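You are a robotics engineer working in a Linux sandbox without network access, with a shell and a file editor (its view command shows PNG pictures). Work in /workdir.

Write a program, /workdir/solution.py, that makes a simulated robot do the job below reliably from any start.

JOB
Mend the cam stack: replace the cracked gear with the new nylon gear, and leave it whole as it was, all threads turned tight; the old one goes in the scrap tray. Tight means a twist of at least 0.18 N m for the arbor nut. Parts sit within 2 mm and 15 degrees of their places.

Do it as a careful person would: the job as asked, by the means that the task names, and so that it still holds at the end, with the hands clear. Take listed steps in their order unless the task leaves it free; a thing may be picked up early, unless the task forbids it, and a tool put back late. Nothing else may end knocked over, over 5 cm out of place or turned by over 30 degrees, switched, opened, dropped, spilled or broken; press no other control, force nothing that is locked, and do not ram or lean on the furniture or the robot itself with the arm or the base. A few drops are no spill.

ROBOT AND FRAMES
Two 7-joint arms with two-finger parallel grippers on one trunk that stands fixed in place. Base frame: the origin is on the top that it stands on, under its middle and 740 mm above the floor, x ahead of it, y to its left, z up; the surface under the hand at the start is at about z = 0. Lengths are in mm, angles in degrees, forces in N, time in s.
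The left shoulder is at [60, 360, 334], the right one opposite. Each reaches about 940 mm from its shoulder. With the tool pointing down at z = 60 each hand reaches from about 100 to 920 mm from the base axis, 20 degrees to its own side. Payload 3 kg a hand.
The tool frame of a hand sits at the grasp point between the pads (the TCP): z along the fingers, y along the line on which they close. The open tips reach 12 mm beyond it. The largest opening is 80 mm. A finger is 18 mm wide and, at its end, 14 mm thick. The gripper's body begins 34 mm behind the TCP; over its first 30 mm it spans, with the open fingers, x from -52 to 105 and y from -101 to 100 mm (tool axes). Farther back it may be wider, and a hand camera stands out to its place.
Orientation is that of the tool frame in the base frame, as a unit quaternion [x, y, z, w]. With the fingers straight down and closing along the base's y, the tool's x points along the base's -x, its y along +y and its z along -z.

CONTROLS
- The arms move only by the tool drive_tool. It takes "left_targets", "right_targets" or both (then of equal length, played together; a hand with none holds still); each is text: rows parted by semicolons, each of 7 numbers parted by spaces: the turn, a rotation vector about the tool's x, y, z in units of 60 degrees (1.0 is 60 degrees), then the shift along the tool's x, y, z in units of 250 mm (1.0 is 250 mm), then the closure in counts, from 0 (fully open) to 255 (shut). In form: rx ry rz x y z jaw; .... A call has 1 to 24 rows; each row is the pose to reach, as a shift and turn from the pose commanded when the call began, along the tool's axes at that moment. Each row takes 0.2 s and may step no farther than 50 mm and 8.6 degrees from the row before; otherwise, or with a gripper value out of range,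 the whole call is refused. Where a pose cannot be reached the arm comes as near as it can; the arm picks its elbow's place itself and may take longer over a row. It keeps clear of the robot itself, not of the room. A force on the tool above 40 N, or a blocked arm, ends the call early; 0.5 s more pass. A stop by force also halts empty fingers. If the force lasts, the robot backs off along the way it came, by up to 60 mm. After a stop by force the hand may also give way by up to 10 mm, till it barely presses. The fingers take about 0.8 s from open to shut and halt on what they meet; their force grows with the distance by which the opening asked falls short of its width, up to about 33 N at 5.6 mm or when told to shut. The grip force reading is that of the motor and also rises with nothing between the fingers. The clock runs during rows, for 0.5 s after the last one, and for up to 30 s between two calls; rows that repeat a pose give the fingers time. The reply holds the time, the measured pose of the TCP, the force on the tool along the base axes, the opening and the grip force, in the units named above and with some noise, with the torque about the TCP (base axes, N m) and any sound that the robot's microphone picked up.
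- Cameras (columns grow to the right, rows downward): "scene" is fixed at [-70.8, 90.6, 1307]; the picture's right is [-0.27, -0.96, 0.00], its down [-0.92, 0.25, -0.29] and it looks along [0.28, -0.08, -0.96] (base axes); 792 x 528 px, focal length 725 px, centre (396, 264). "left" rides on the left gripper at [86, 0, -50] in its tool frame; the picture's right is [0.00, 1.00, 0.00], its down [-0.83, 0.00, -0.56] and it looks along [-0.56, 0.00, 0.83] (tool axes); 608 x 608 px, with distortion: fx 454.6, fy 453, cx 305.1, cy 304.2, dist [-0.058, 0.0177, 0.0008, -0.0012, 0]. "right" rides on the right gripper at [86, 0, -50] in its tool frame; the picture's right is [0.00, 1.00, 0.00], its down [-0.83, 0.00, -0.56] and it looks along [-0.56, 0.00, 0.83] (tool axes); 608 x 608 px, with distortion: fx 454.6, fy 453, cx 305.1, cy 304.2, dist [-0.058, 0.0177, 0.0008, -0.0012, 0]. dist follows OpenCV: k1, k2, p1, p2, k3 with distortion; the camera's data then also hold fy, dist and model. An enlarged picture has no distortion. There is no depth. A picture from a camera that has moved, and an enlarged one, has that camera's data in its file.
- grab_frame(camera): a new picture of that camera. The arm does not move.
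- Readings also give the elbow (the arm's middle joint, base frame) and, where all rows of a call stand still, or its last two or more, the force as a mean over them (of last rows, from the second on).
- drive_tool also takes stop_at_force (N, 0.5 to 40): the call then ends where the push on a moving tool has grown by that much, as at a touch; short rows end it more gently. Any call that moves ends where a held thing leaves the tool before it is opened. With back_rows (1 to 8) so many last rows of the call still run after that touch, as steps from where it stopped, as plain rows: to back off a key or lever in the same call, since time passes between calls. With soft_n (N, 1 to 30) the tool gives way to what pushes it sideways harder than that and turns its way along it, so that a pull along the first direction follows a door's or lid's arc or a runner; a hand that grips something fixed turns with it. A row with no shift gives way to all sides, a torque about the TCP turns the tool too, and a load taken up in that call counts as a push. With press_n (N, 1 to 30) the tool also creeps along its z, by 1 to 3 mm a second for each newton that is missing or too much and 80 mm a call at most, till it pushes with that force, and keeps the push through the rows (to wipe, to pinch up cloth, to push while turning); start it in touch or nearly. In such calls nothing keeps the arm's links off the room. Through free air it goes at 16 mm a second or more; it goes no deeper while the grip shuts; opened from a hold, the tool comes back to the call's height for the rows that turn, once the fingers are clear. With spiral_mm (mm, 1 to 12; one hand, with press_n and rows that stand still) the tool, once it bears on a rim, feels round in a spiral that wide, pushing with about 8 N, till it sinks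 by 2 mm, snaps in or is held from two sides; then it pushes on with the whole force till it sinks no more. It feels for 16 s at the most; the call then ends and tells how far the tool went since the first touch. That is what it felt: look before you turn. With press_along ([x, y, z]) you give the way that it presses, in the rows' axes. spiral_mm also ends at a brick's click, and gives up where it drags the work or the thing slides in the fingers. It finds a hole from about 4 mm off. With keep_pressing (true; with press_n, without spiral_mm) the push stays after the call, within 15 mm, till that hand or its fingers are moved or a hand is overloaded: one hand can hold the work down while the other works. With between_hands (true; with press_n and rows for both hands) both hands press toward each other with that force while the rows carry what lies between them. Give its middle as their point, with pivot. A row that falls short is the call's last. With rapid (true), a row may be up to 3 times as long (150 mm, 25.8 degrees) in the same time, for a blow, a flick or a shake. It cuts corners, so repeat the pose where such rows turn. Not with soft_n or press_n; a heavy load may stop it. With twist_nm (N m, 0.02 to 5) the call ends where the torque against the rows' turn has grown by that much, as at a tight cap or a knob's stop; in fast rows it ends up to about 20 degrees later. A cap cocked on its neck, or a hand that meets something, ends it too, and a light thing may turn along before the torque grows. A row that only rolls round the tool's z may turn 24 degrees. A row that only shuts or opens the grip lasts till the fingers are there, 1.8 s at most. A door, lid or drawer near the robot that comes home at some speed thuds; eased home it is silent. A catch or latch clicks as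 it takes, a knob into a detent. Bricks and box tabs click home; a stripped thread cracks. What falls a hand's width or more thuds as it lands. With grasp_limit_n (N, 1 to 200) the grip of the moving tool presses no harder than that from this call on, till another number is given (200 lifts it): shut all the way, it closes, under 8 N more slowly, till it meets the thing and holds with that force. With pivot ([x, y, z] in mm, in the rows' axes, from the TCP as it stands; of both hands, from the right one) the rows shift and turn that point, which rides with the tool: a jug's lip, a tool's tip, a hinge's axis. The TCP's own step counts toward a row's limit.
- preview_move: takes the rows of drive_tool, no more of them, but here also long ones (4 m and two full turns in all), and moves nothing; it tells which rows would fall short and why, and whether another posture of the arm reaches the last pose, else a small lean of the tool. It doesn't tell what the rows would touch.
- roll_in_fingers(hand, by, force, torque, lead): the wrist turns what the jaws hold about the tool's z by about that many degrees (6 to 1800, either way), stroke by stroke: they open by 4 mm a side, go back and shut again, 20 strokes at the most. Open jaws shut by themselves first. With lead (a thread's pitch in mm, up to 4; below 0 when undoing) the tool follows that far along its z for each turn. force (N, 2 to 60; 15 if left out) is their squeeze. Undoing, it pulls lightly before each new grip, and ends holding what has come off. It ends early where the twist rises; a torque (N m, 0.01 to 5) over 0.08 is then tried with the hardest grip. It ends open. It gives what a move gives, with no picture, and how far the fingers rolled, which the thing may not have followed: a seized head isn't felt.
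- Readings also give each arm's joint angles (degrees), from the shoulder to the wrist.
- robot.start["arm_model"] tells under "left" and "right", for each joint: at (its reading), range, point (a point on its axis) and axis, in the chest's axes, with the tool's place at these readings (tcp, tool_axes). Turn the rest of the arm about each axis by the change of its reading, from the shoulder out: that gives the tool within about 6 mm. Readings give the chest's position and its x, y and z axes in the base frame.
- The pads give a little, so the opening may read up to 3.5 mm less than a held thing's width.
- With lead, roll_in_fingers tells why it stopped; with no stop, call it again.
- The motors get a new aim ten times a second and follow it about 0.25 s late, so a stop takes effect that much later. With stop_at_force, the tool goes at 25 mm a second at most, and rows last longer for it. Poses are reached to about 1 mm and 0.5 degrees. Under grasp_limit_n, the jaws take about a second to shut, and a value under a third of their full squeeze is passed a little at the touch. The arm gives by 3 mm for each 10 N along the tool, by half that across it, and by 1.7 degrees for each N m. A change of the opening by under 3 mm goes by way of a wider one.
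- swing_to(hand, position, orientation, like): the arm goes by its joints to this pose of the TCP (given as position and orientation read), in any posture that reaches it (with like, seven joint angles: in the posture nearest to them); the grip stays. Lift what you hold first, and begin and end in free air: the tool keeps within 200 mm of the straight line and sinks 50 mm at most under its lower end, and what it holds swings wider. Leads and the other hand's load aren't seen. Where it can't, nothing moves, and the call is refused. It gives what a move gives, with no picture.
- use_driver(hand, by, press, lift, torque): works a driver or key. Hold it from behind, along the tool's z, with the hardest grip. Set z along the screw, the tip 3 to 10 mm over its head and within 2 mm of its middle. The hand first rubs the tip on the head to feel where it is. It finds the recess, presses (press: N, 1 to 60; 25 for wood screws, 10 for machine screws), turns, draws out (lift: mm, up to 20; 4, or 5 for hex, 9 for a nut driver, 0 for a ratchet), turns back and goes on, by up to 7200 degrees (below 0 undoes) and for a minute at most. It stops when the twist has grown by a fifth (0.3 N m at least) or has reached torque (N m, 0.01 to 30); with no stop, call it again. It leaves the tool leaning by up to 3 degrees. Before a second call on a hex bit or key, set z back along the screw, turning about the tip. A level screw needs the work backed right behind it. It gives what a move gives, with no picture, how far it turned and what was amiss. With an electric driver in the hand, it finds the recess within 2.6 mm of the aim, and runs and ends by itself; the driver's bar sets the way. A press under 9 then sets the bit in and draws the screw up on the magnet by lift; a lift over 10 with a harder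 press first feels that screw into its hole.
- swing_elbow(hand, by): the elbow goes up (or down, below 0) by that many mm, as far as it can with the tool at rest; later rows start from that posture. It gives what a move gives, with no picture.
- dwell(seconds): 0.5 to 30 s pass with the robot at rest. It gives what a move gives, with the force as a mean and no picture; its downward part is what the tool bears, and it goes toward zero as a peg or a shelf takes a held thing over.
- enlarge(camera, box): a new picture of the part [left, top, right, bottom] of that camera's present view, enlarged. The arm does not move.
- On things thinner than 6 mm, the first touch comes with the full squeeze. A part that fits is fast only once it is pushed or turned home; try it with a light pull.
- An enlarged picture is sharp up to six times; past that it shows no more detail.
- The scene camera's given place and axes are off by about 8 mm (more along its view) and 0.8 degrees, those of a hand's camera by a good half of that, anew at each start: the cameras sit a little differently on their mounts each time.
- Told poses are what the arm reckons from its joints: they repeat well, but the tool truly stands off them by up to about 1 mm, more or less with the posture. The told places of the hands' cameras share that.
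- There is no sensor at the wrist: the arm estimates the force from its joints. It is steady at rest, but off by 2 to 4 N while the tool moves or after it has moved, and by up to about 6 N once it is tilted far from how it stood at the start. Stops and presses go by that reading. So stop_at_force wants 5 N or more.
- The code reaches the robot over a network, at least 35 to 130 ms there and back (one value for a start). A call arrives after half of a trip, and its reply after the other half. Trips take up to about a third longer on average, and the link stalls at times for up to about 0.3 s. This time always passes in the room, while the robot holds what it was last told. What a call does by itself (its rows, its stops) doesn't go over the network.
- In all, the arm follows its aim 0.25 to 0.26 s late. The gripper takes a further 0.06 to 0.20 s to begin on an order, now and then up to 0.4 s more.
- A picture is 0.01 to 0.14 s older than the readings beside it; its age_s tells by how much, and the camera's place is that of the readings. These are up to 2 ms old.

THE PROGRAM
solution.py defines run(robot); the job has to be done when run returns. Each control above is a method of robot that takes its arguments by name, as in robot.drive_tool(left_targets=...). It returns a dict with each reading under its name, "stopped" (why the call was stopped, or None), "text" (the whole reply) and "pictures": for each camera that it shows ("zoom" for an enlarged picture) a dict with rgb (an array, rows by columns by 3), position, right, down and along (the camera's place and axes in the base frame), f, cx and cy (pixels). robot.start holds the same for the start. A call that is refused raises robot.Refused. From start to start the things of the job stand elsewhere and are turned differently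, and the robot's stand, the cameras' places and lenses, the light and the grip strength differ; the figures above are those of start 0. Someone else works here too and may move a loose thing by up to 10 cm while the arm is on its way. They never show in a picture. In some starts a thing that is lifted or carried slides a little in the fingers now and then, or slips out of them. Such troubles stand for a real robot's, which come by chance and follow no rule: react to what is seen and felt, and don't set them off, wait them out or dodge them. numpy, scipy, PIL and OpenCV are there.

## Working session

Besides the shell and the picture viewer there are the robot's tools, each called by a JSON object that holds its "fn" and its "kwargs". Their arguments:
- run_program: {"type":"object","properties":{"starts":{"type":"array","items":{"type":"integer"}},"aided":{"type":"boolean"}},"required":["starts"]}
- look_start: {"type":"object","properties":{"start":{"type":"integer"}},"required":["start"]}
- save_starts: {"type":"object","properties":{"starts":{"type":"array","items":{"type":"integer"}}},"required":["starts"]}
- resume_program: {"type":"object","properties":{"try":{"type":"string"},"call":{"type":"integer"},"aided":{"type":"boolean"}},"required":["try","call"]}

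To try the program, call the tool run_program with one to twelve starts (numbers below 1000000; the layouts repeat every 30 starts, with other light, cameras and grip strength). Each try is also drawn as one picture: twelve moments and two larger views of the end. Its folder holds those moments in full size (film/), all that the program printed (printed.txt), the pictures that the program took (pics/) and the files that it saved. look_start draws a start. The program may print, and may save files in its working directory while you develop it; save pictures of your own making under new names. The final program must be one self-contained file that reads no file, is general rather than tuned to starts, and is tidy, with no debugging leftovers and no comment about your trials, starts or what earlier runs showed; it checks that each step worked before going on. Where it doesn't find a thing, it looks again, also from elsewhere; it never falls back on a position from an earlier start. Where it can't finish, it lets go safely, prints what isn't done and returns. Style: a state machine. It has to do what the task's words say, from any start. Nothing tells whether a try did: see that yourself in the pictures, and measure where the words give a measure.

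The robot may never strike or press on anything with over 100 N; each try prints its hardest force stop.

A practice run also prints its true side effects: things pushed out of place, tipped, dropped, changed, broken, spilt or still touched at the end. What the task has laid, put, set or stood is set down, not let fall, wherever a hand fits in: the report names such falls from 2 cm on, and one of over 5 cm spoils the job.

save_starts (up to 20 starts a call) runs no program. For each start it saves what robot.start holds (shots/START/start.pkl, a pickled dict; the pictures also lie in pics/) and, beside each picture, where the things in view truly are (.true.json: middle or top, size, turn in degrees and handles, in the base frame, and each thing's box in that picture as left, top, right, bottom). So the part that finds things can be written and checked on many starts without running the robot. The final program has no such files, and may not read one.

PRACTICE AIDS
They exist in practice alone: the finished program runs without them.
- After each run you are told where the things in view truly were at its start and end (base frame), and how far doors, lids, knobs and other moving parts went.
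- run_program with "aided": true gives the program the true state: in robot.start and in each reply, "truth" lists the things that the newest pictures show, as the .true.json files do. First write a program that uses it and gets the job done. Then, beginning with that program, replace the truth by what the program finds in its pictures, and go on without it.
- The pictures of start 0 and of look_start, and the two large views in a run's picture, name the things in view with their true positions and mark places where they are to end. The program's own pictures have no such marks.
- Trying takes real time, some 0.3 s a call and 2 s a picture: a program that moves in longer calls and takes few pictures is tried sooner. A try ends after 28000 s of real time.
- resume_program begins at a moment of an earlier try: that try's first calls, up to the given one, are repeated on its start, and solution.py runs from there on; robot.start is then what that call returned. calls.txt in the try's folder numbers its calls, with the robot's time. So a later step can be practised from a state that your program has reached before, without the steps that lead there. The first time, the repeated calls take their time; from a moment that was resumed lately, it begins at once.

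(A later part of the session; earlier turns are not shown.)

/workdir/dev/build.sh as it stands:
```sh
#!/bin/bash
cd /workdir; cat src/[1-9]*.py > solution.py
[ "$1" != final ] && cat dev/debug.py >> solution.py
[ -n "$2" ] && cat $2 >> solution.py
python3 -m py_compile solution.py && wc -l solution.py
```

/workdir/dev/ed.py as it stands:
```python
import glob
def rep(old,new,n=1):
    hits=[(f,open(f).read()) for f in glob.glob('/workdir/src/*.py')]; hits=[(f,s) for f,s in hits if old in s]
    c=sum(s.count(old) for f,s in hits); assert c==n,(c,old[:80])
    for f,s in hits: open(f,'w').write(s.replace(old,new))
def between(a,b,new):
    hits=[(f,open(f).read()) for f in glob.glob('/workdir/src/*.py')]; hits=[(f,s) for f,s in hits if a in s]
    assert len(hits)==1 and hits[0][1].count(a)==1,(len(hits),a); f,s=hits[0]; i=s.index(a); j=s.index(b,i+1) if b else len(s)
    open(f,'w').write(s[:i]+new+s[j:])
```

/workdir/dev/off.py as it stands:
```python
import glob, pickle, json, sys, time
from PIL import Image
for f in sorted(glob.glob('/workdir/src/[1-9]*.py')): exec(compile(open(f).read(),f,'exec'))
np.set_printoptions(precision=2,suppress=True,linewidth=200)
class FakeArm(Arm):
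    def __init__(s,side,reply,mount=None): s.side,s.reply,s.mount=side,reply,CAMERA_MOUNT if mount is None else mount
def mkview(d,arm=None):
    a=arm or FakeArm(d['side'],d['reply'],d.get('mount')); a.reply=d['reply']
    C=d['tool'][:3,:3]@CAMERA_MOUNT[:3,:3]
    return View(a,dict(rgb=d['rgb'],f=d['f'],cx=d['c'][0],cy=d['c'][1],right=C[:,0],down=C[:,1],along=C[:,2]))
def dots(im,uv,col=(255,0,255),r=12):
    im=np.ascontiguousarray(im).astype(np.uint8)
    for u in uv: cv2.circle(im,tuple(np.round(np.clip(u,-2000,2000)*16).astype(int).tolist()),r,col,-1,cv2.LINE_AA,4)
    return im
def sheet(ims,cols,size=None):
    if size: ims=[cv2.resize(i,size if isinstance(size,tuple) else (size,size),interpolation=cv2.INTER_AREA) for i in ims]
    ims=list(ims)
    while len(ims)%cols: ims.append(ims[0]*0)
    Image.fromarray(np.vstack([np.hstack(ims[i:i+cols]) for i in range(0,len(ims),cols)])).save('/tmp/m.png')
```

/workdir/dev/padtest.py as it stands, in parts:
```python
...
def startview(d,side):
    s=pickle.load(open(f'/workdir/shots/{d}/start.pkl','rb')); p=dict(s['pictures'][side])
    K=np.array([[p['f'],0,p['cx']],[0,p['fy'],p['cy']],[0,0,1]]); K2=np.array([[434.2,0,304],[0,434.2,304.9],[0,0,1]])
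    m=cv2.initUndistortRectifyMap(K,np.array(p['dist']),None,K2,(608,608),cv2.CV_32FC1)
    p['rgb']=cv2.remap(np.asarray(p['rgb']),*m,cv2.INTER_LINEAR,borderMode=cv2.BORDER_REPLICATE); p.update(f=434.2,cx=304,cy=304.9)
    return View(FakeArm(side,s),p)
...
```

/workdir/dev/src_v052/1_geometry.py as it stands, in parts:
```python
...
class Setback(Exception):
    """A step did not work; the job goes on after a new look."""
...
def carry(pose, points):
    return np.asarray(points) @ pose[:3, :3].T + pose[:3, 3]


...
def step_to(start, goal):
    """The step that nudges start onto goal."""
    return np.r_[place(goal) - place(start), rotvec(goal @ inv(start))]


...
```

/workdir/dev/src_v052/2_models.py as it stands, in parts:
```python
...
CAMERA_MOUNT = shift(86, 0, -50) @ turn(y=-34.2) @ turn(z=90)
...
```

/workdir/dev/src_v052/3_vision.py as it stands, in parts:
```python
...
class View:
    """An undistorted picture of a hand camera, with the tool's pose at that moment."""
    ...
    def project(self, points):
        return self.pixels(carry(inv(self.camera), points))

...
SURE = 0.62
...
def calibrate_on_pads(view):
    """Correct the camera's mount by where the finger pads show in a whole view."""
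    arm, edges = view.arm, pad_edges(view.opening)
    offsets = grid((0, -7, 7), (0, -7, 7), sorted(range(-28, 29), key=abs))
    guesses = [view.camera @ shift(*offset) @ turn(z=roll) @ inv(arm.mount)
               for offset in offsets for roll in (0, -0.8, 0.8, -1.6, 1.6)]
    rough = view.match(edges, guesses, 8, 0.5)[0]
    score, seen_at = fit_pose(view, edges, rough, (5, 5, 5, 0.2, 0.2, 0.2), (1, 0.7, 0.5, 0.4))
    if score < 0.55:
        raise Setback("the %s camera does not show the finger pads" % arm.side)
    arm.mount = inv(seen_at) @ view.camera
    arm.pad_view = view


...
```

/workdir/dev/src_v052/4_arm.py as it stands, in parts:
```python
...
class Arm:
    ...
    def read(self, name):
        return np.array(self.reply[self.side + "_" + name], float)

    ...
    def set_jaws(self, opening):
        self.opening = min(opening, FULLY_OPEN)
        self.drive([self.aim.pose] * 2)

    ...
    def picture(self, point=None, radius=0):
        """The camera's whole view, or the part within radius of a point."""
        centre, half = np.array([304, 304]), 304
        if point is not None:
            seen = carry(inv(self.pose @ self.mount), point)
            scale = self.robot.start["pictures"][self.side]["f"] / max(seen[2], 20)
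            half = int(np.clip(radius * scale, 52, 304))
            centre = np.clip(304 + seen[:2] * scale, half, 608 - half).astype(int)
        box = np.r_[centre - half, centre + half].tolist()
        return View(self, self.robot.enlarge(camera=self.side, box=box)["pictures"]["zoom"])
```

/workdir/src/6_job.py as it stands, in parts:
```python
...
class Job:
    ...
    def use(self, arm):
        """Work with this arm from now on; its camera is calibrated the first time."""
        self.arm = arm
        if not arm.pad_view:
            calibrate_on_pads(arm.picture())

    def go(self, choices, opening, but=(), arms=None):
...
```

View /tmp/m.png

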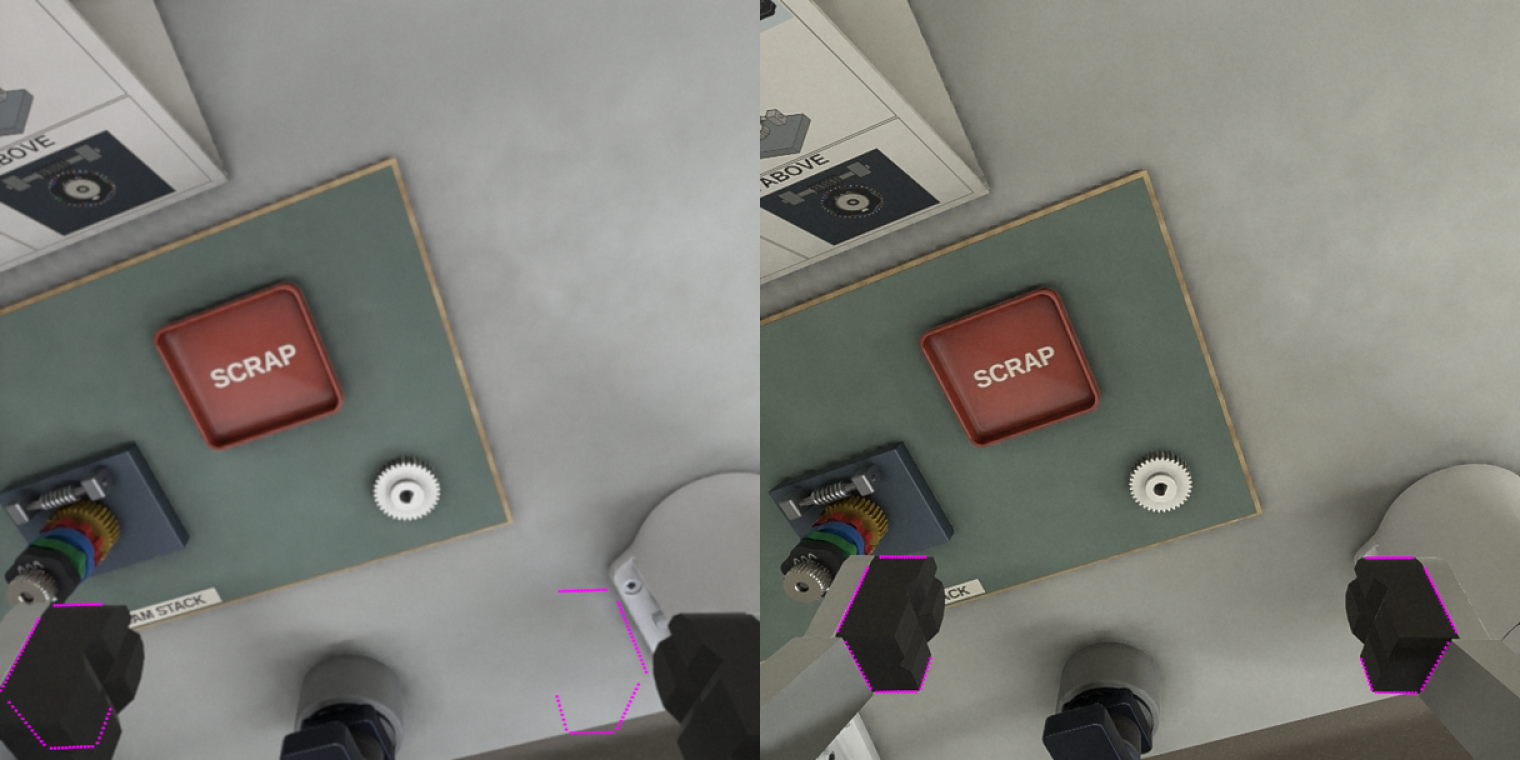

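```bash
cd /workdir && python3 - <<'E'
exec(open('dev/ed.py').read())
rep('''    """Correct the camera's mount by where the finger pads show in a whole view."""''','''    """Correct the camera's mount by where the finger pads show in a whole view; False unless both do."""''')
rep('sorted(range(-28, 29), key=abs)','sorted(range(-40, 41), key=abs)')
rep('''    if score < 0.55:
        raise Setback("the %s camera does not show the finger pads" % arm.side)
    arm.mount = inv(seen_at) @ view.camera
    arm.pad_view = view
''','''    columns = view.project(carry(seen_at, edges))[..., 0]
    if score < SURE or columns.min() < 0 or columns.max() > view.size:
        return False
    arm.mount = inv(seen_at) @ view.camera
    arm.pad_view = view
    return True
''')
rep('''        return View(self, self.robot.enlarge(camera=self.side, box=box)["pictures"]["zoom"])
''','''        return View(self, self.robot.enlarge(camera=self.side, box=box)["pictures"]["zoom"])

    def calibrate(self):
        """Calibrate the camera on the finger pads, narrowing the jaws until both are in the picture."""
        opening = self.opening
        for share in (1, 0.75, 0.5, 0.3):
            self.set_jaws(share * opening)
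            if calibrate_on_pads(self.picture()):
                break
        self.set_jaws(opening)
        if not self.pad_view:
            raise Setback("the %s camera does not show the finger pads" % self.side)
''')
rep('''            calibrate_on_pads(arm.picture())
''','''            arm.calibrate()
''')
E
dev/build.sh debug; nproc
```

```text
1948 solution.py
2
```

{"fn": "save_starts", "kwargs": {"starts": [400,401,402,403,404,405,406,407,408,409,410,411,412,413,414,415,416,417,418,321]}}

```text
shots/400: start.pkl, pics/000_scene.true.json, pics/000_right.true.json, pics/000_left.true.json
shots/401: start.pkl, pics/000_scene.true.json, pics/000_right.true.json, pics/000_left.true.json
shots/402: start.pkl, pics/000_scene.true.json, pics/000_right.true.json, pics/000_left.true.json
shots/403: start.pkl, pics/000_scene.true.json, pics/000_right.true.json, pics/000_left.true.json
shots/404: start.pkl, pics/000_scene.true.json, pics/000_right.true.json, pics/000_left.true.json
shots/405: start.pkl, pics/000_scene.true.json, pics/000_right.true.json, pics/000_left.true.json
shots/406: start.pkl, pics/000_scene.true.json, pics/000_right.true.json, pics/000_left.true.json
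shots/407: start.pkl, pics/000_scene.true.json, pics/000_right.true.json, pics/000_left.true.json
shots/408: start.pkl, pics/000_scene.true.json, pics/000_right.true.json, pics/000_left.true.json
shots/409: start.pkl, pics/000_scene.true.json, pics/000_right.true.json, pics/000_left.true.json
shots/410: start.pkl, pics/000_scene.true.json, pics/000_right.true.json, pics/000_left.true.json
shots/411: start.pkl, pics/000_scene.true.json, pics/000_right.true.json, pics/000_left.true.json
shots/412: start.pkl, pics/000_scene.true.json, pics/000_right.true.json, pics/000_left.true.json
shots/413: start.pkl, pics/000_scene.true.json, pics/000_right.true.json, pics/000_left.true.json
shots/414: start.pkl, pics/000_scene.true.json, pics/000_right.true.json, pics/000_left.true.json
shots/415: start.pkl, pics/000_scene.true.json, pics/000_right.true.json, pics/000_left.true.json
shots/416: start.pkl, pics/000_scene.true.json, pics/000_right.true.json, pics/000_left.true.json
shots/417: start.pkl, pics/000_scene.true.json, pics/000_right.true.json, pics/000_left.true.json
shots/418: start.pkl, pics/000_scene.true.json, pics/000_right.true.json, pics/000_left.true.json
shots/321: start.pkl, pics/000_scene.true.json, pics/000_right.true.json, pics/000_left.true.json
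```

{"fn": "save_starts", "kwargs": {"starts": [419,420,421,422,423,424,425,426,427,428,429,430,431,432,433,434,435,436,437,438]}}

```text
shots/419: start.pkl, pics/000_scene.true.json, pics/000_right.true.json, pics/000_left.true.json
shots/420: start.pkl, pics/000_scene.true.json, pics/000_right.true.json, pics/000_left.true.json
shots/421: start.pkl, pics/000_scene.true.json, pics/000_right.true.json, pics/000_left.true.json
shots/422: start.pkl, pics/000_scene.true.json, pics/000_right.true.json, pics/000_left.true.json
shots/423: start.pkl, pics/000_scene.true.json, pics/000_right.true.json, pics/000_left.true.json
shots/424: start.pkl, pics/000_scene.true.json, pics/000_right.true.json, pics/000_left.true.json
shots/425: start.pkl, pics/000_scene.true.json, pics/000_right.true.json, pics/000_left.true.json
shots/426: start.pkl, pics/000_scene.true.json, pics/000_right.true.json, pics/000_left.true.json
shots/427: start.pkl, pics/000_scene.true.json, pics/000_right.true.json, pics/000_left.true.json
shots/428: start.pkl, pics/000_scene.true.json, pics/000_right.true.json, pics/000_left.true.json
shots/429: start.pkl, pics/000_scene.true.json, pics/000_right.true.json, pics/000_left.true.json
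shots/430: start.pkl, pics/000_scene.true.json, pics/000_right.true.json, pics/000_left.true.json
shots/431: start.pkl, pics/000_scene.true.json, pics/000_right.true.json, pics/000_left.true.json
shots/432: start.pkl, pics/000_scene.true.json, pics/000_right.true.json, pics/000_left.true.json
shots/433: start.pkl, pics/000_scene.true.json, pics/000_right.true.json, pics/000_left.true.json
shots/434: start.pkl, pics/000_scene.true.json, pics/000_right.true.json, pics/000_left.true.json
shots/435: start.pkl, pics/000_scene.true.json, pics/000_right.true.json, pics/000_left.true.json
shots/436: start.pkl, pics/000_scene.true.json, pics/000_right.true.json, pics/000_left.true.json
shots/437: start.pkl, pics/000_scene.true.json, pics/000_right.true.json, pics/000_left.true.json
shots/438: start.pkl, pics/000_scene.true.json, pics/000_right.true.json, pics/000_left.true.json
```

{"fn": "save_starts", "kwargs": {"starts": [439,440,441,442,443,444,445,446,447,448,449,450,451,452,453,454,455,456,457,458]}}

```text
shots/439: start.pkl, pics/000_scene.true.json, pics/000_right.true.json, pics/000_left.true.json
shots/440: start.pkl, pics/000_scene.true.json, pics/000_right.true.json, pics/000_left.true.json
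shots/441: start.pkl, pics/000_scene.true.json, pics/000_right.true.json, pics/000_left.true.json
shots/442: start.pkl, pics/000_scene.true.json, pics/000_right.true.json, pics/000_left.true.json
shots/443: start.pkl, pics/000_scene.true.json, pics/000_right.true.json, pics/000_left.true.json
shots/444: start.pkl, pics/000_scene.true.json, pics/000_right.true.json, pics/000_left.true.json
shots/445: start.pkl, pics/000_scene.true.json, pics/000_right.true.json, pics/000_left.true.json
shots/446: start.pkl, pics/000_scene.true.json, pics/000_right.true.json, pics/000_left.true.json
shots/447: start.pkl, pics/000_scene.true.json, pics/000_right.true.json, pics/000_left.true.json
shots/448: start.pkl, pics/000_scene.true.json, pics/000_right.true.json, pics/000_left.true.json
shots/449: start.pkl, pics/000_scene.true.json, pics/000_right.true.json, pics/000_left.true.json
shots/450: start.pkl, pics/000_scene.true.json, pics/000_right.true.json, pics/000_left.true.json
shots/451: start.pkl, pics/000_scene.true.json, pics/000_right.true.json, pics/000_left.true.json
shots/452: start.pkl, pics/000_scene.true.json, pics/000_right.true.json, pics/000_left.true.json
shots/453: start.pkl, pics/000_scene.true.json, pics/000_right.true.json, pics/000_left.true.json
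shots/454: start.pkl, pics/000_scene.true.json, pics/000_right.true.json, pics/000_left.true.json
shots/455: start.pkl, pics/000_scene.true.json, pics/000_right.true.json, pics/000_left.true.json
shots/456: start.pkl, pics/000_scene.true.json, pics/000_right.true.json, pics/000_left.true.json
shots/457: start.pkl, pics/000_scene.true.json, pics/000_right.true.json, pics/000_left.true.json
shots/458: start.pkl, pics/000_scene.true.json, pics/000_right.true.json, pics/000_left.true.json
```

{"fn": "save_starts", "kwargs": {"starts": [459,460,461,462,463,464,465,466,467,468,469,470,471,472,473,474,475,476,477,478]}}

```text
shots/459: start.pkl, pics/000_scene.true.json, pics/000_right.true.json, pics/000_left.true.json
shots/460: start.pkl, pics/000_scene.true.json, pics/000_right.true.json, pics/000_left.true.json
shots/461: start.pkl, pics/000_scene.true.json, pics/000_right.true.json, pics/000_left.true.json
shots/462: start.pkl, pics/000_scene.true.json, pics/000_right.true.json, pics/000_left.true.json
shots/463: start.pkl, pics/000_scene.true.json, pics/000_right.true.json, pics/000_left.true.json
shots/464: start.pkl, pics/000_scene.true.json, pics/000_right.true.json, pics/000_left.true.json
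shots/465: start.pkl, pics/000_scene.true.json, pics/000_right.true.json, pics/000_left.true.json
shots/466: start.pkl, pics/000_scene.true.json, pics/000_right.true.json, pics/000_left.true.json
shots/467: start.pkl, pics/000_scene.true.json, pics/000_right.true.json, pics/000_left.true.json
shots/468: start.pkl, pics/000_scene.true.json, pics/000_right.true.json, pics/000_left.true.json
shots/469: start.pkl, pics/000_scene.true.json, pics/000_right.true.json, pics/000_left.true.json
shots/470: start.pkl, pics/000_scene.true.json, pics/000_right.true.json, pics/000_left.true.json
shots/471: start.pkl, pics/000_scene.true.json, pics/000_right.true.json, pics/000_left.true.json
shots/472: start.pkl, pics/000_scene.true.json, pics/000_right.true.json, pics/000_left.true.json
shots/473: start.pkl, pics/000_scene.true.json, pics/000_right.true.json, pics/000_left.true.json
shots/474: start.pkl, pics/000_scene.true.json, pics/000_right.true.json, pics/000_left.true.json
shots/475: start.pkl, pics/000_scene.true.json, pics/000_right.true.json, pics/000_left.true.json
shots/476: start.pkl, pics/000_scene.true.json, pics/000_right.true.json, pics/000_left.true.json
shots/477: start.pkl, pics/000_scene.true.json, pics/000_right.true.json, pics/000_left.true.json
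shots/478: start.pkl, pics/000_scene.true.json, pics/000_right.true.json, pics/000_left.true.json
```

{"fn": "save_starts", "kwargs": {"starts": [479,480,481,482,483,484,485,486,487,488,489,490,491,492,493,494,495,496,497,498]}}

```text
shots/479: start.pkl, pics/000_scene.true.json, pics/000_right.true.json, pics/000_left.true.json
shots/480: start.pkl, pics/000_scene.true.json, pics/000_right.true.json, pics/000_left.true.json
shots/481: start.pkl, pics/000_scene.true.json, pics/000_right.true.json, pics/000_left.true.json
shots/482: start.pkl, pics/000_scene.true.json, pics/000_right.true.json, pics/000_left.true.json
shots/483: start.pkl, pics/000_scene.true.json, pics/000_right.true.json, pics/000_left.true.json
shots/484: start.pkl, pics/000_scene.true.json, pics/000_right.true.json, pics/000_left.true.json
shots/485: start.pkl, pics/000_scene.true.json, pics/000_right.true.json, pics/000_left.true.json
shots/486: start.pkl, pics/000_scene.true.json, pics/000_right.true.json, pics/000_left.true.json
shots/487: start.pkl, pics/000_scene.true.json, pics/000_right.true.json, pics/000_left.true.json
shots/488: start.pkl, pics/000_scene.true.json, pics/000_right.true.json, pics/000_left.true.json
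shots/489: start.pkl, pics/000_scene.true.json, pics/000_right.true.json, pics/000_left.true.json
shots/490: start.pkl, pics/000_scene.true.json, pics/000_right.true.json, pics/000_left.true.json
shots/491: start.pkl, pics/000_scene.true.json, pics/000_right.true.json, pics/000_left.true.json
shots/492: start.pkl, pics/000_scene.true.json, pics/000_right.true.json, pics/000_left.true.json
shots/493: start.pkl, pics/000_scene.true.json, pics/000_right.true.json, pics/000_left.true.json
shots/494: start.pkl, pics/000_scene.true.json, pics/000_right.true.json, pics/000_left.true.json
shots/495: start.pkl, pics/000_scene.true.json, pics/000_right.true.json, pics/000_left.true.json
shots/496: start.pkl, pics/000_scene.true.json, pics/000_right.true.json, pics/000_left.true.json
shots/497: start.pkl, pics/000_scene.true.json, pics/000_right.true.json, pics/000_left.true.json
shots/498: start.pkl, pics/000_scene.true.json, pics/000_right.true.json, pics/000_left.true.json
```

{"fn": "save_starts", "kwargs": {"starts": [499,500,501,502,503,504,505,506,507,508,509,510,511,512,513,514,515,516,517,518]}}

```text
shots/499: start.pkl, pics/000_scene.true.json, pics/000_right.true.json, pics/000_left.true.json
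shots/500: start.pkl, pics/000_scene.true.json, pics/000_right.true.json, pics/000_left.true.json
shots/501: start.pkl, pics/000_scene.true.json, pics/000_right.true.json, pics/000_left.true.json
shots/502: start.pkl, pics/000_scene.true.json, pics/000_right.true.json, pics/000_left.true.json
shots/503: start.pkl, pics/000_scene.true.json, pics/000_right.true.json, pics/000_left.true.json
shots/504: start.pkl, pics/000_scene.true.json, pics/000_right.true.json, pics/000_left.true.json
shots/505: start.pkl, pics/000_scene.true.json, pics/000_right.true.json, pics/000_left.true.json
shots/506: start.pkl, pics/000_scene.true.json, pics/000_right.true.json, pics/000_left.true.json
shots/507: start.pkl, pics/000_scene.true.json, pics/000_right.true.json, pics/000_left.true.json
shots/508: start.pkl, pics/000_scene.true.json, pics/000_right.true.json, pics/000_left.true.json
shots/509: start.pkl, pics/000_scene.true.json, pics/000_right.true.json, pics/000_left.true.json
shots/510: start.pkl, pics/000_scene.true.json, pics/000_right.true.json, pics/000_left.true.json
shots/511: start.pkl, pics/000_scene.true.json, pics/000_right.true.json, pics/000_left.true.json
shots/512: start.pkl, pics/000_scene.true.json, pics/000_right.true.json, pics/000_left.true.json
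shots/513: start.pkl, pics/000_scene.true.json, pics/000_right.true.json, pics/000_left.true.json
shots/514: start.pkl, pics/000_scene.true.json, pics/000_right.true.json, pics/000_left.true.json
shots/515: start.pkl, pics/000_scene.true.json, pics/000_right.true.json, pics/000_left.true.json
shots/516: start.pkl, pics/000_scene.true.json, pics/000_right.true.json, pics/000_left.true.json
shots/517: start.pkl, pics/000_scene.true.json, pics/000_right.true.json, pics/000_left.true.json
shots/518: start.pkl, pics/000_scene.true.json, pics/000_right.true.json, pics/000_left.true.json
```

```bash
cd /workdir && cat > dev/padtest2.py <<'E'
exec(open('/workdir/dev/padtest.py').read().split('def one')[0])
_f=fit_pose
def fit_pose(*a):
    global L
    L=_f(*a); return L
def one(d):
    v=startview(d,'right'); ok=calibrate_on_pads(v); v.arm.mount=CAMERA_MOUNT
    return [int(d),ok,L[0],*step_to(np.eye(4),inv(CAMERA_MOUNT)@inv(L[1])@v.camera)[[0,1,2,5]],v.rgb.mean()]
A=np.array(Pool(2).map(one,sorted(os.listdir('/workdir/shots'),key=int))); np.save('/workdir/dev/mounts.npy',A)
print(len(A),'std',A[A[:,1]>0].std(0)[2:]); print('failed\n',A[A[:,1]==0]); B=A[A[:,1]>0]
for k,n in ((2,'score'),(3,'x'),(4,'y'),(5,'z'),(6,'roll'),(7,'light')):
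    o=np.argsort(B[:,k]); print(n,[(int(B[i,0]),round(float(B[i,k]),1)) for i in [*o[:3],*o[-3:]]])
E
python3 dev/padtest2.py
```

```text
195 std [ 0.    2.6   2.53  4.61  0.32 13.79]
failed
 [[  4.     0.     0.97   4.11   2.26   5.31  -0.02 108.89]
 [  9.     0.     0.98  -5.52  -0.98   9.02   0.17 107.63]
 [ 90.     0.     0.98   3.02  -0.31   9.87   0.8  129.46]
 [ 93.     0.     0.97   5.59   0.48   9.08   0.   147.12]
 [125.     0.     0.98  -6.45  -0.28   1.28   0.16 132.1 ]
 [321.     0.     0.98  -3.42  -1.35  16.97  -0.77 123.57]
 [401.     0.     0.98  -4.1   -1.67   6.01  -0.5  126.4 ]
 [407.     0.     0.97  -2.94   3.09   9.38   0.02  93.36]
 [433.     0.     0.97   9.42   4.32   3.53   0.08 156.13]
 [444.     0.     0.97   6.61   4.98   5.02  -0.16  89.37]
 [485.     0.     0.99   5.92  -1.1    3.38   0.67 117.25]
 [501.     0.     0.98   5.97  -2.8    3.42   0.1  149.91]
 [506.     0.     0.98  -2.61   6.06   7.26  -0.57 128.72]
 [517.     0.     0.99   2.26   2.27   7.04   0.2  142.54]]
score [(499, 1.0), (61, 1.0), (91, 1.0), (453, 1.0), (473, 1.0), (120, 1.0)]
x [(6, -6.7), (128, -6.3), (477, -6.1), (416, 5.4), (472, 6.0), (451, 6.1)]
y [(37, -6.0), (436, -5.6), (63, -5.6), (514, 6.0), (516, 6.1), (442, 6.3)]
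z [(102, -11.9), (465, -11.9), (471, -11.8), (448, 6.2), (439, 6.5), (42, 6.6)]
roll [(476, -0.8), (421, -0.8), (122, -0.7), (439, 0.7), (5, 0.7), (463, 0.7)]
light [(41, 91.3), (96, 95.2), (101, 95.4), (503, 158.8), (480, 160.0), (436, 160.2)]
```

{"fn": "run_program", "kwargs": {"starts": [321,9]}}

```text
start 321: the program ran to its end; ended at 1160 s after 486 calls; force stops 0; side effects: none; picture: runs/063_start321/film.png
truly, at the start (base frame, mm): pattern cam middle [270.0, 120.0, 56.0], turned -90.0 degrees; pattern cam middle [270.0, 120.0, 67.0], turned -90.0 degrees; pattern cam middle [270.0, 120.0, 78.0], turned -90.0 degrees; pattern cam middle [270.0, 120.0, 89.0], turned -90.0 degrees; arbor nut middle [270.0, 120.0, 102.0], turned -90.0 degrees; cracked gear middle [270.0, 120.0, 42.0], turned -90.0 degrees; cams scrap top [345.0, -55.0, 15.0], turned -90.0 degrees; cam stack leaflet middle [565.0, 120.0, 133.0], turned -90.0 degrees; scrap tray middle [345.0, -55.0, 20.0], turned -90.0 degrees
truly, at the end (base frame, mm): nylon gear middle [270.0, 119.0, 42.0], turned -90.0 degrees; pattern cam middle [270.0, 119.0, 56.0], turned -90.0 degrees; pattern cam middle [270.0, 119.0, 67.0], turned -90.0 degrees; pattern cam middle [270.0, 120.0, 78.0], turned -90.0 degrees; pattern cam middle [270.0, 119.0, 89.0], turned -91.0 degrees; arbor nut middle [270.0, 119.0, 102.0], turned 2.0 degrees; cracked gear middle [345.0, -55.0, 24.0], turned -90.0 degrees; cams scrap top [345.0, -55.0, 15.0], turned -90.0 degrees
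Done: the stack stands on the nylon gear, its nut is tight, and the cracked gear is in the tray.
cpu 78

start 9: the program ran to its end; ended at 1057 s after 449 calls; force stops 0; side effects: none; picture: runs/063_start9/film.png
truly, at the start (base frame, mm): nylon gear middle [146.0, -244.0, 20.0], turned 84.0 degrees; pattern cam middle [270.0, -30.0, 56.0], turned -90.0 degrees; pattern cam middle [270.0, -30.0, 67.0], turned -90.0 degrees; pattern cam middle [270.0, -30.0, 78.0], turned -90.0 degrees; pattern cam middle [270.0, -30.0, 89.0], turned -90.0 degrees; arbor nut middle [270.0, -30.0, 102.0], turned -90.0 degrees; cracked gear middle [270.0, -30.0, 42.0], turned -90.0 degrees; cams scrap top [299.0, -208.0, 15.0], turned -125.0 degrees; cam stack leaflet middle [565.0, -30.0, 133.0], turned -90.0 degrees; cam stack job board middle [295.0, -30.0, 6.0], turned -90.0 degrees; cam arbor holder middle [270.0, -30.0, 59.0], turned -90.0 degrees; scrap tray middle [299.0, -208.0, 20.0], turned -125.0 degrees
truly, at the end (base frame, mm): nylon gear middle [269.0, -30.0, 42.0], turned -90.0 degrees; pattern cam middle [269.0, -30.0, 56.0], turned -90.0 degrees; pattern cam middle [270.0, -30.0, 67.0], turned -90.0 degrees; pattern cam middle [270.0, -30.0, 78.0], turned -91.0 degrees; pattern cam middle [269.0, -30.0, 89.0], turned -91.0 degrees; arbor nut middle [270.0, -30.0, 102.0], turned -160.0 degrees; cracked gear middle [299.0, -207.0, 24.0], turned -150.0 degrees; cams scrap top [299.0, -208.0, 15.0], turned -125.0 degrees
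Done: the stack stands on the nylon gear, its nut is tight, and the cracked gear is in the tray.
cpu 83
```

```bash
cd /workdir && for s in 321 9; do f=runs/057_start$s/log.txt; sed -n '1,/^mount/p' $f | grep -oE " w [0-9.]+" | tr '\n' ' '; echo; grep ^mount $f; grep "fit_level arbor" $f | sed -n '3p;8p;12p;16p' ; grep -E "^  grip" $f | sed -n '3p;10p;14p;19p'; echo "spirals $(grep -c spir $f)"; grep on_arbor $f | tail -8 | awk '{printf "%s ", $5}'; echo; done; dev/build.sh final; awk 'length>120' solution.py; cp solution.py dev/solution_v058.py; cp -r src dev/src_v058
```

```text
spirals 


spirals 

1880 solution.pysed: can't read runs/057_start321/log.txt: No such file or directory
grep: runs/057_start321/log.txt: No such file or directory
grep: runs/057_start321/log.txt: No such file or directory
grep: runs/057_start321/log.txt: No such file or directory
grep: runs/057_start321/log.txt: No such file or directory
grep: runs/057_start321/log.txt: No such file or directory
sed: can't read runs/057_start9/log.txt: No such file or directory
grep: runs/057_start9/log.txt: No such file or directory
grep: runs/057_start9/log.txt: No such file or directory
grep: runs/057_start9/log.txt: No such file or directory
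grep: runs/057_start9/log.txt: No such file or directory
grep: runs/057_start9/log.txt: No such file or directory
```

```bash
cd /workdir && for s in 321 9; do f=runs/063_start$s/log.txt; sed -n '1,/^mount/p' $f | grep -oE " w [0-9.]+" | tr '\n' ' '; echo; grep ^mount $f; grep "fit_level arbor" $f | sed -n '3p;8p;16p' ; grep -E "^  grip" $f | sed -n '3p;14p;19p'; echo "spirals $(grep -c spir $f)"; grep on_arbor $f | tail -8 | awk '{printf "%s ", $5}'; echo; done; grep -c "DEBUG" solution.py
```

```text
 w 80.0  w 80.0  w 80.0  w 80.0  w 80.0  w 80.0  w 60.1  w 80.0  w 80.0  w 80.0 
mount [-8.   -2.65 15.02  0.6  -0.28 -0.27] (269.1 118.1 10.9 y0.1 t0.0) (298.0 117.0 11.0 y0.0 t0.0) [151. 320.]
  v11 fit_level arbor holder 0.86 (268.8 119.3 10.6 y0.1 t0.0) 0.0s
  v26 fit_level arbor holder 0.83 (268.5 119.0 10.4 y0.0 t0.0) 0.0s
  v54 fit_level arbor holder 0.82 (268.5 119.2 10.4 y0.0 t0.0) 0.0s
  grip True [-0.51 -0.04 15.56] h-0.0 s40.1 roll -0.5
  grip True [-0.6  -0.15 15.44] h0.1 s40.4 roll -1.3
  grip True [-1.11  0.03 16.67] h0.0 s40.0 roll 0.1
spirals 0
0.80 0.86 0.91 0.93 0.90 0.80 0.83 0.89 
 w 80.0  w 80.0  w 80.0  w 80.0  w 80.0  w 80.0  w 60.0  w 80.0  w 80.0  w 80.0 
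mount [-4.09 -6.04  8.04 -0.32 -0.05 -0.1 ] (269.4 -31.1 11.4 y-0.1 t0.0) (293.0 -30.0 11.0 y0.0 t0.0) [150. 319.]
  v11 fit_level arbor holder 0.83 (269.3 -30.5 10.6 y-0.0 t0.0) 0.0s
  v26 fit_level arbor holder 0.85 (269.5 -30.5 10.1 y-0.1 t0.0) 0.0s
  v54 fit_level arbor holder 0.82 (269.2 -30.6 10.0 y-0.1 t0.0) 0.0s
  grip True [-1.1   0.01 16.59] h-0.3 s40.3 roll -0.0
  grip True [-0.91  0.02 16.6 ] h0.3 s40.1 roll -0.2
  grip True [-0.66  0.06 17.53] h-0.0 s39.9 roll 0.1
spirals 0
0.82 0.85 0.91 0.96 0.86 0.85 0.82 0.83 
0
```

```bash
cd /workdir && cmp solution.py dev/solution_v058.py && wc -l solution.py && python3 -c "import ast;ast.parse(open('solution.py').read());print('ok')" && sed -n 1,60p solution.py
```

```text
1880 solution.py
ok
"""Mend the cam stack: swap the cracked gear for the nylon one and scrap the old one.

The nut and the cams come off one by one and are parked on the board, the cracked gear
goes into the scrap tray, and the stack is rebuilt in its old order on the new gear.
Everything is located by fitting edge models to pictures of the hand cameras.

Poses are 4 x 4 matrices. Lengths are in mm, angles in degrees.
"""
import enum
import itertools
import math

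import cv2
import numpy as np
from numpy.lib.stride_tricks import sliding_window_view
from numpy.linalg import inv, norm
from scipy.spatial.transform import Rotation


class Setback(Exception):
    """A step did not work; the job goes on after a new look."""


class Stuck(Exception):
    """The job cannot be finished."""


# ------------------------------------------------------------------------------ geometry

def shift(x=0.0, y=0.0, z=0.0):
    pose = np.eye(4)
    pose[:3, 3] = x, y, z
    return pose


def turn(x=0.0, y=0.0, z=0.0):
    pose = np.eye(4)
    pose[:3, :3] = cv2.Rodrigues(np.radians([x, y, z], dtype=float))[0]
    return pose


def rotvec(pose):
    return Rotation.from_matrix(pose[:3, :3]).as_rotvec(degrees=True)


def carry(pose, points):
    return np.asarray(points) @ pose[:3, :3].T + pose[:3, 3]


def place(pose):
    return pose[:3, 3]


def nudge(pose, step):
    """The pose shifted by step[:3] and turned about its own origin by step[3:6]."""
    moved = turn(*step[3:6]) @ pose
    moved[:3, 3] = place(pose) + step[:3]
    return moved
```

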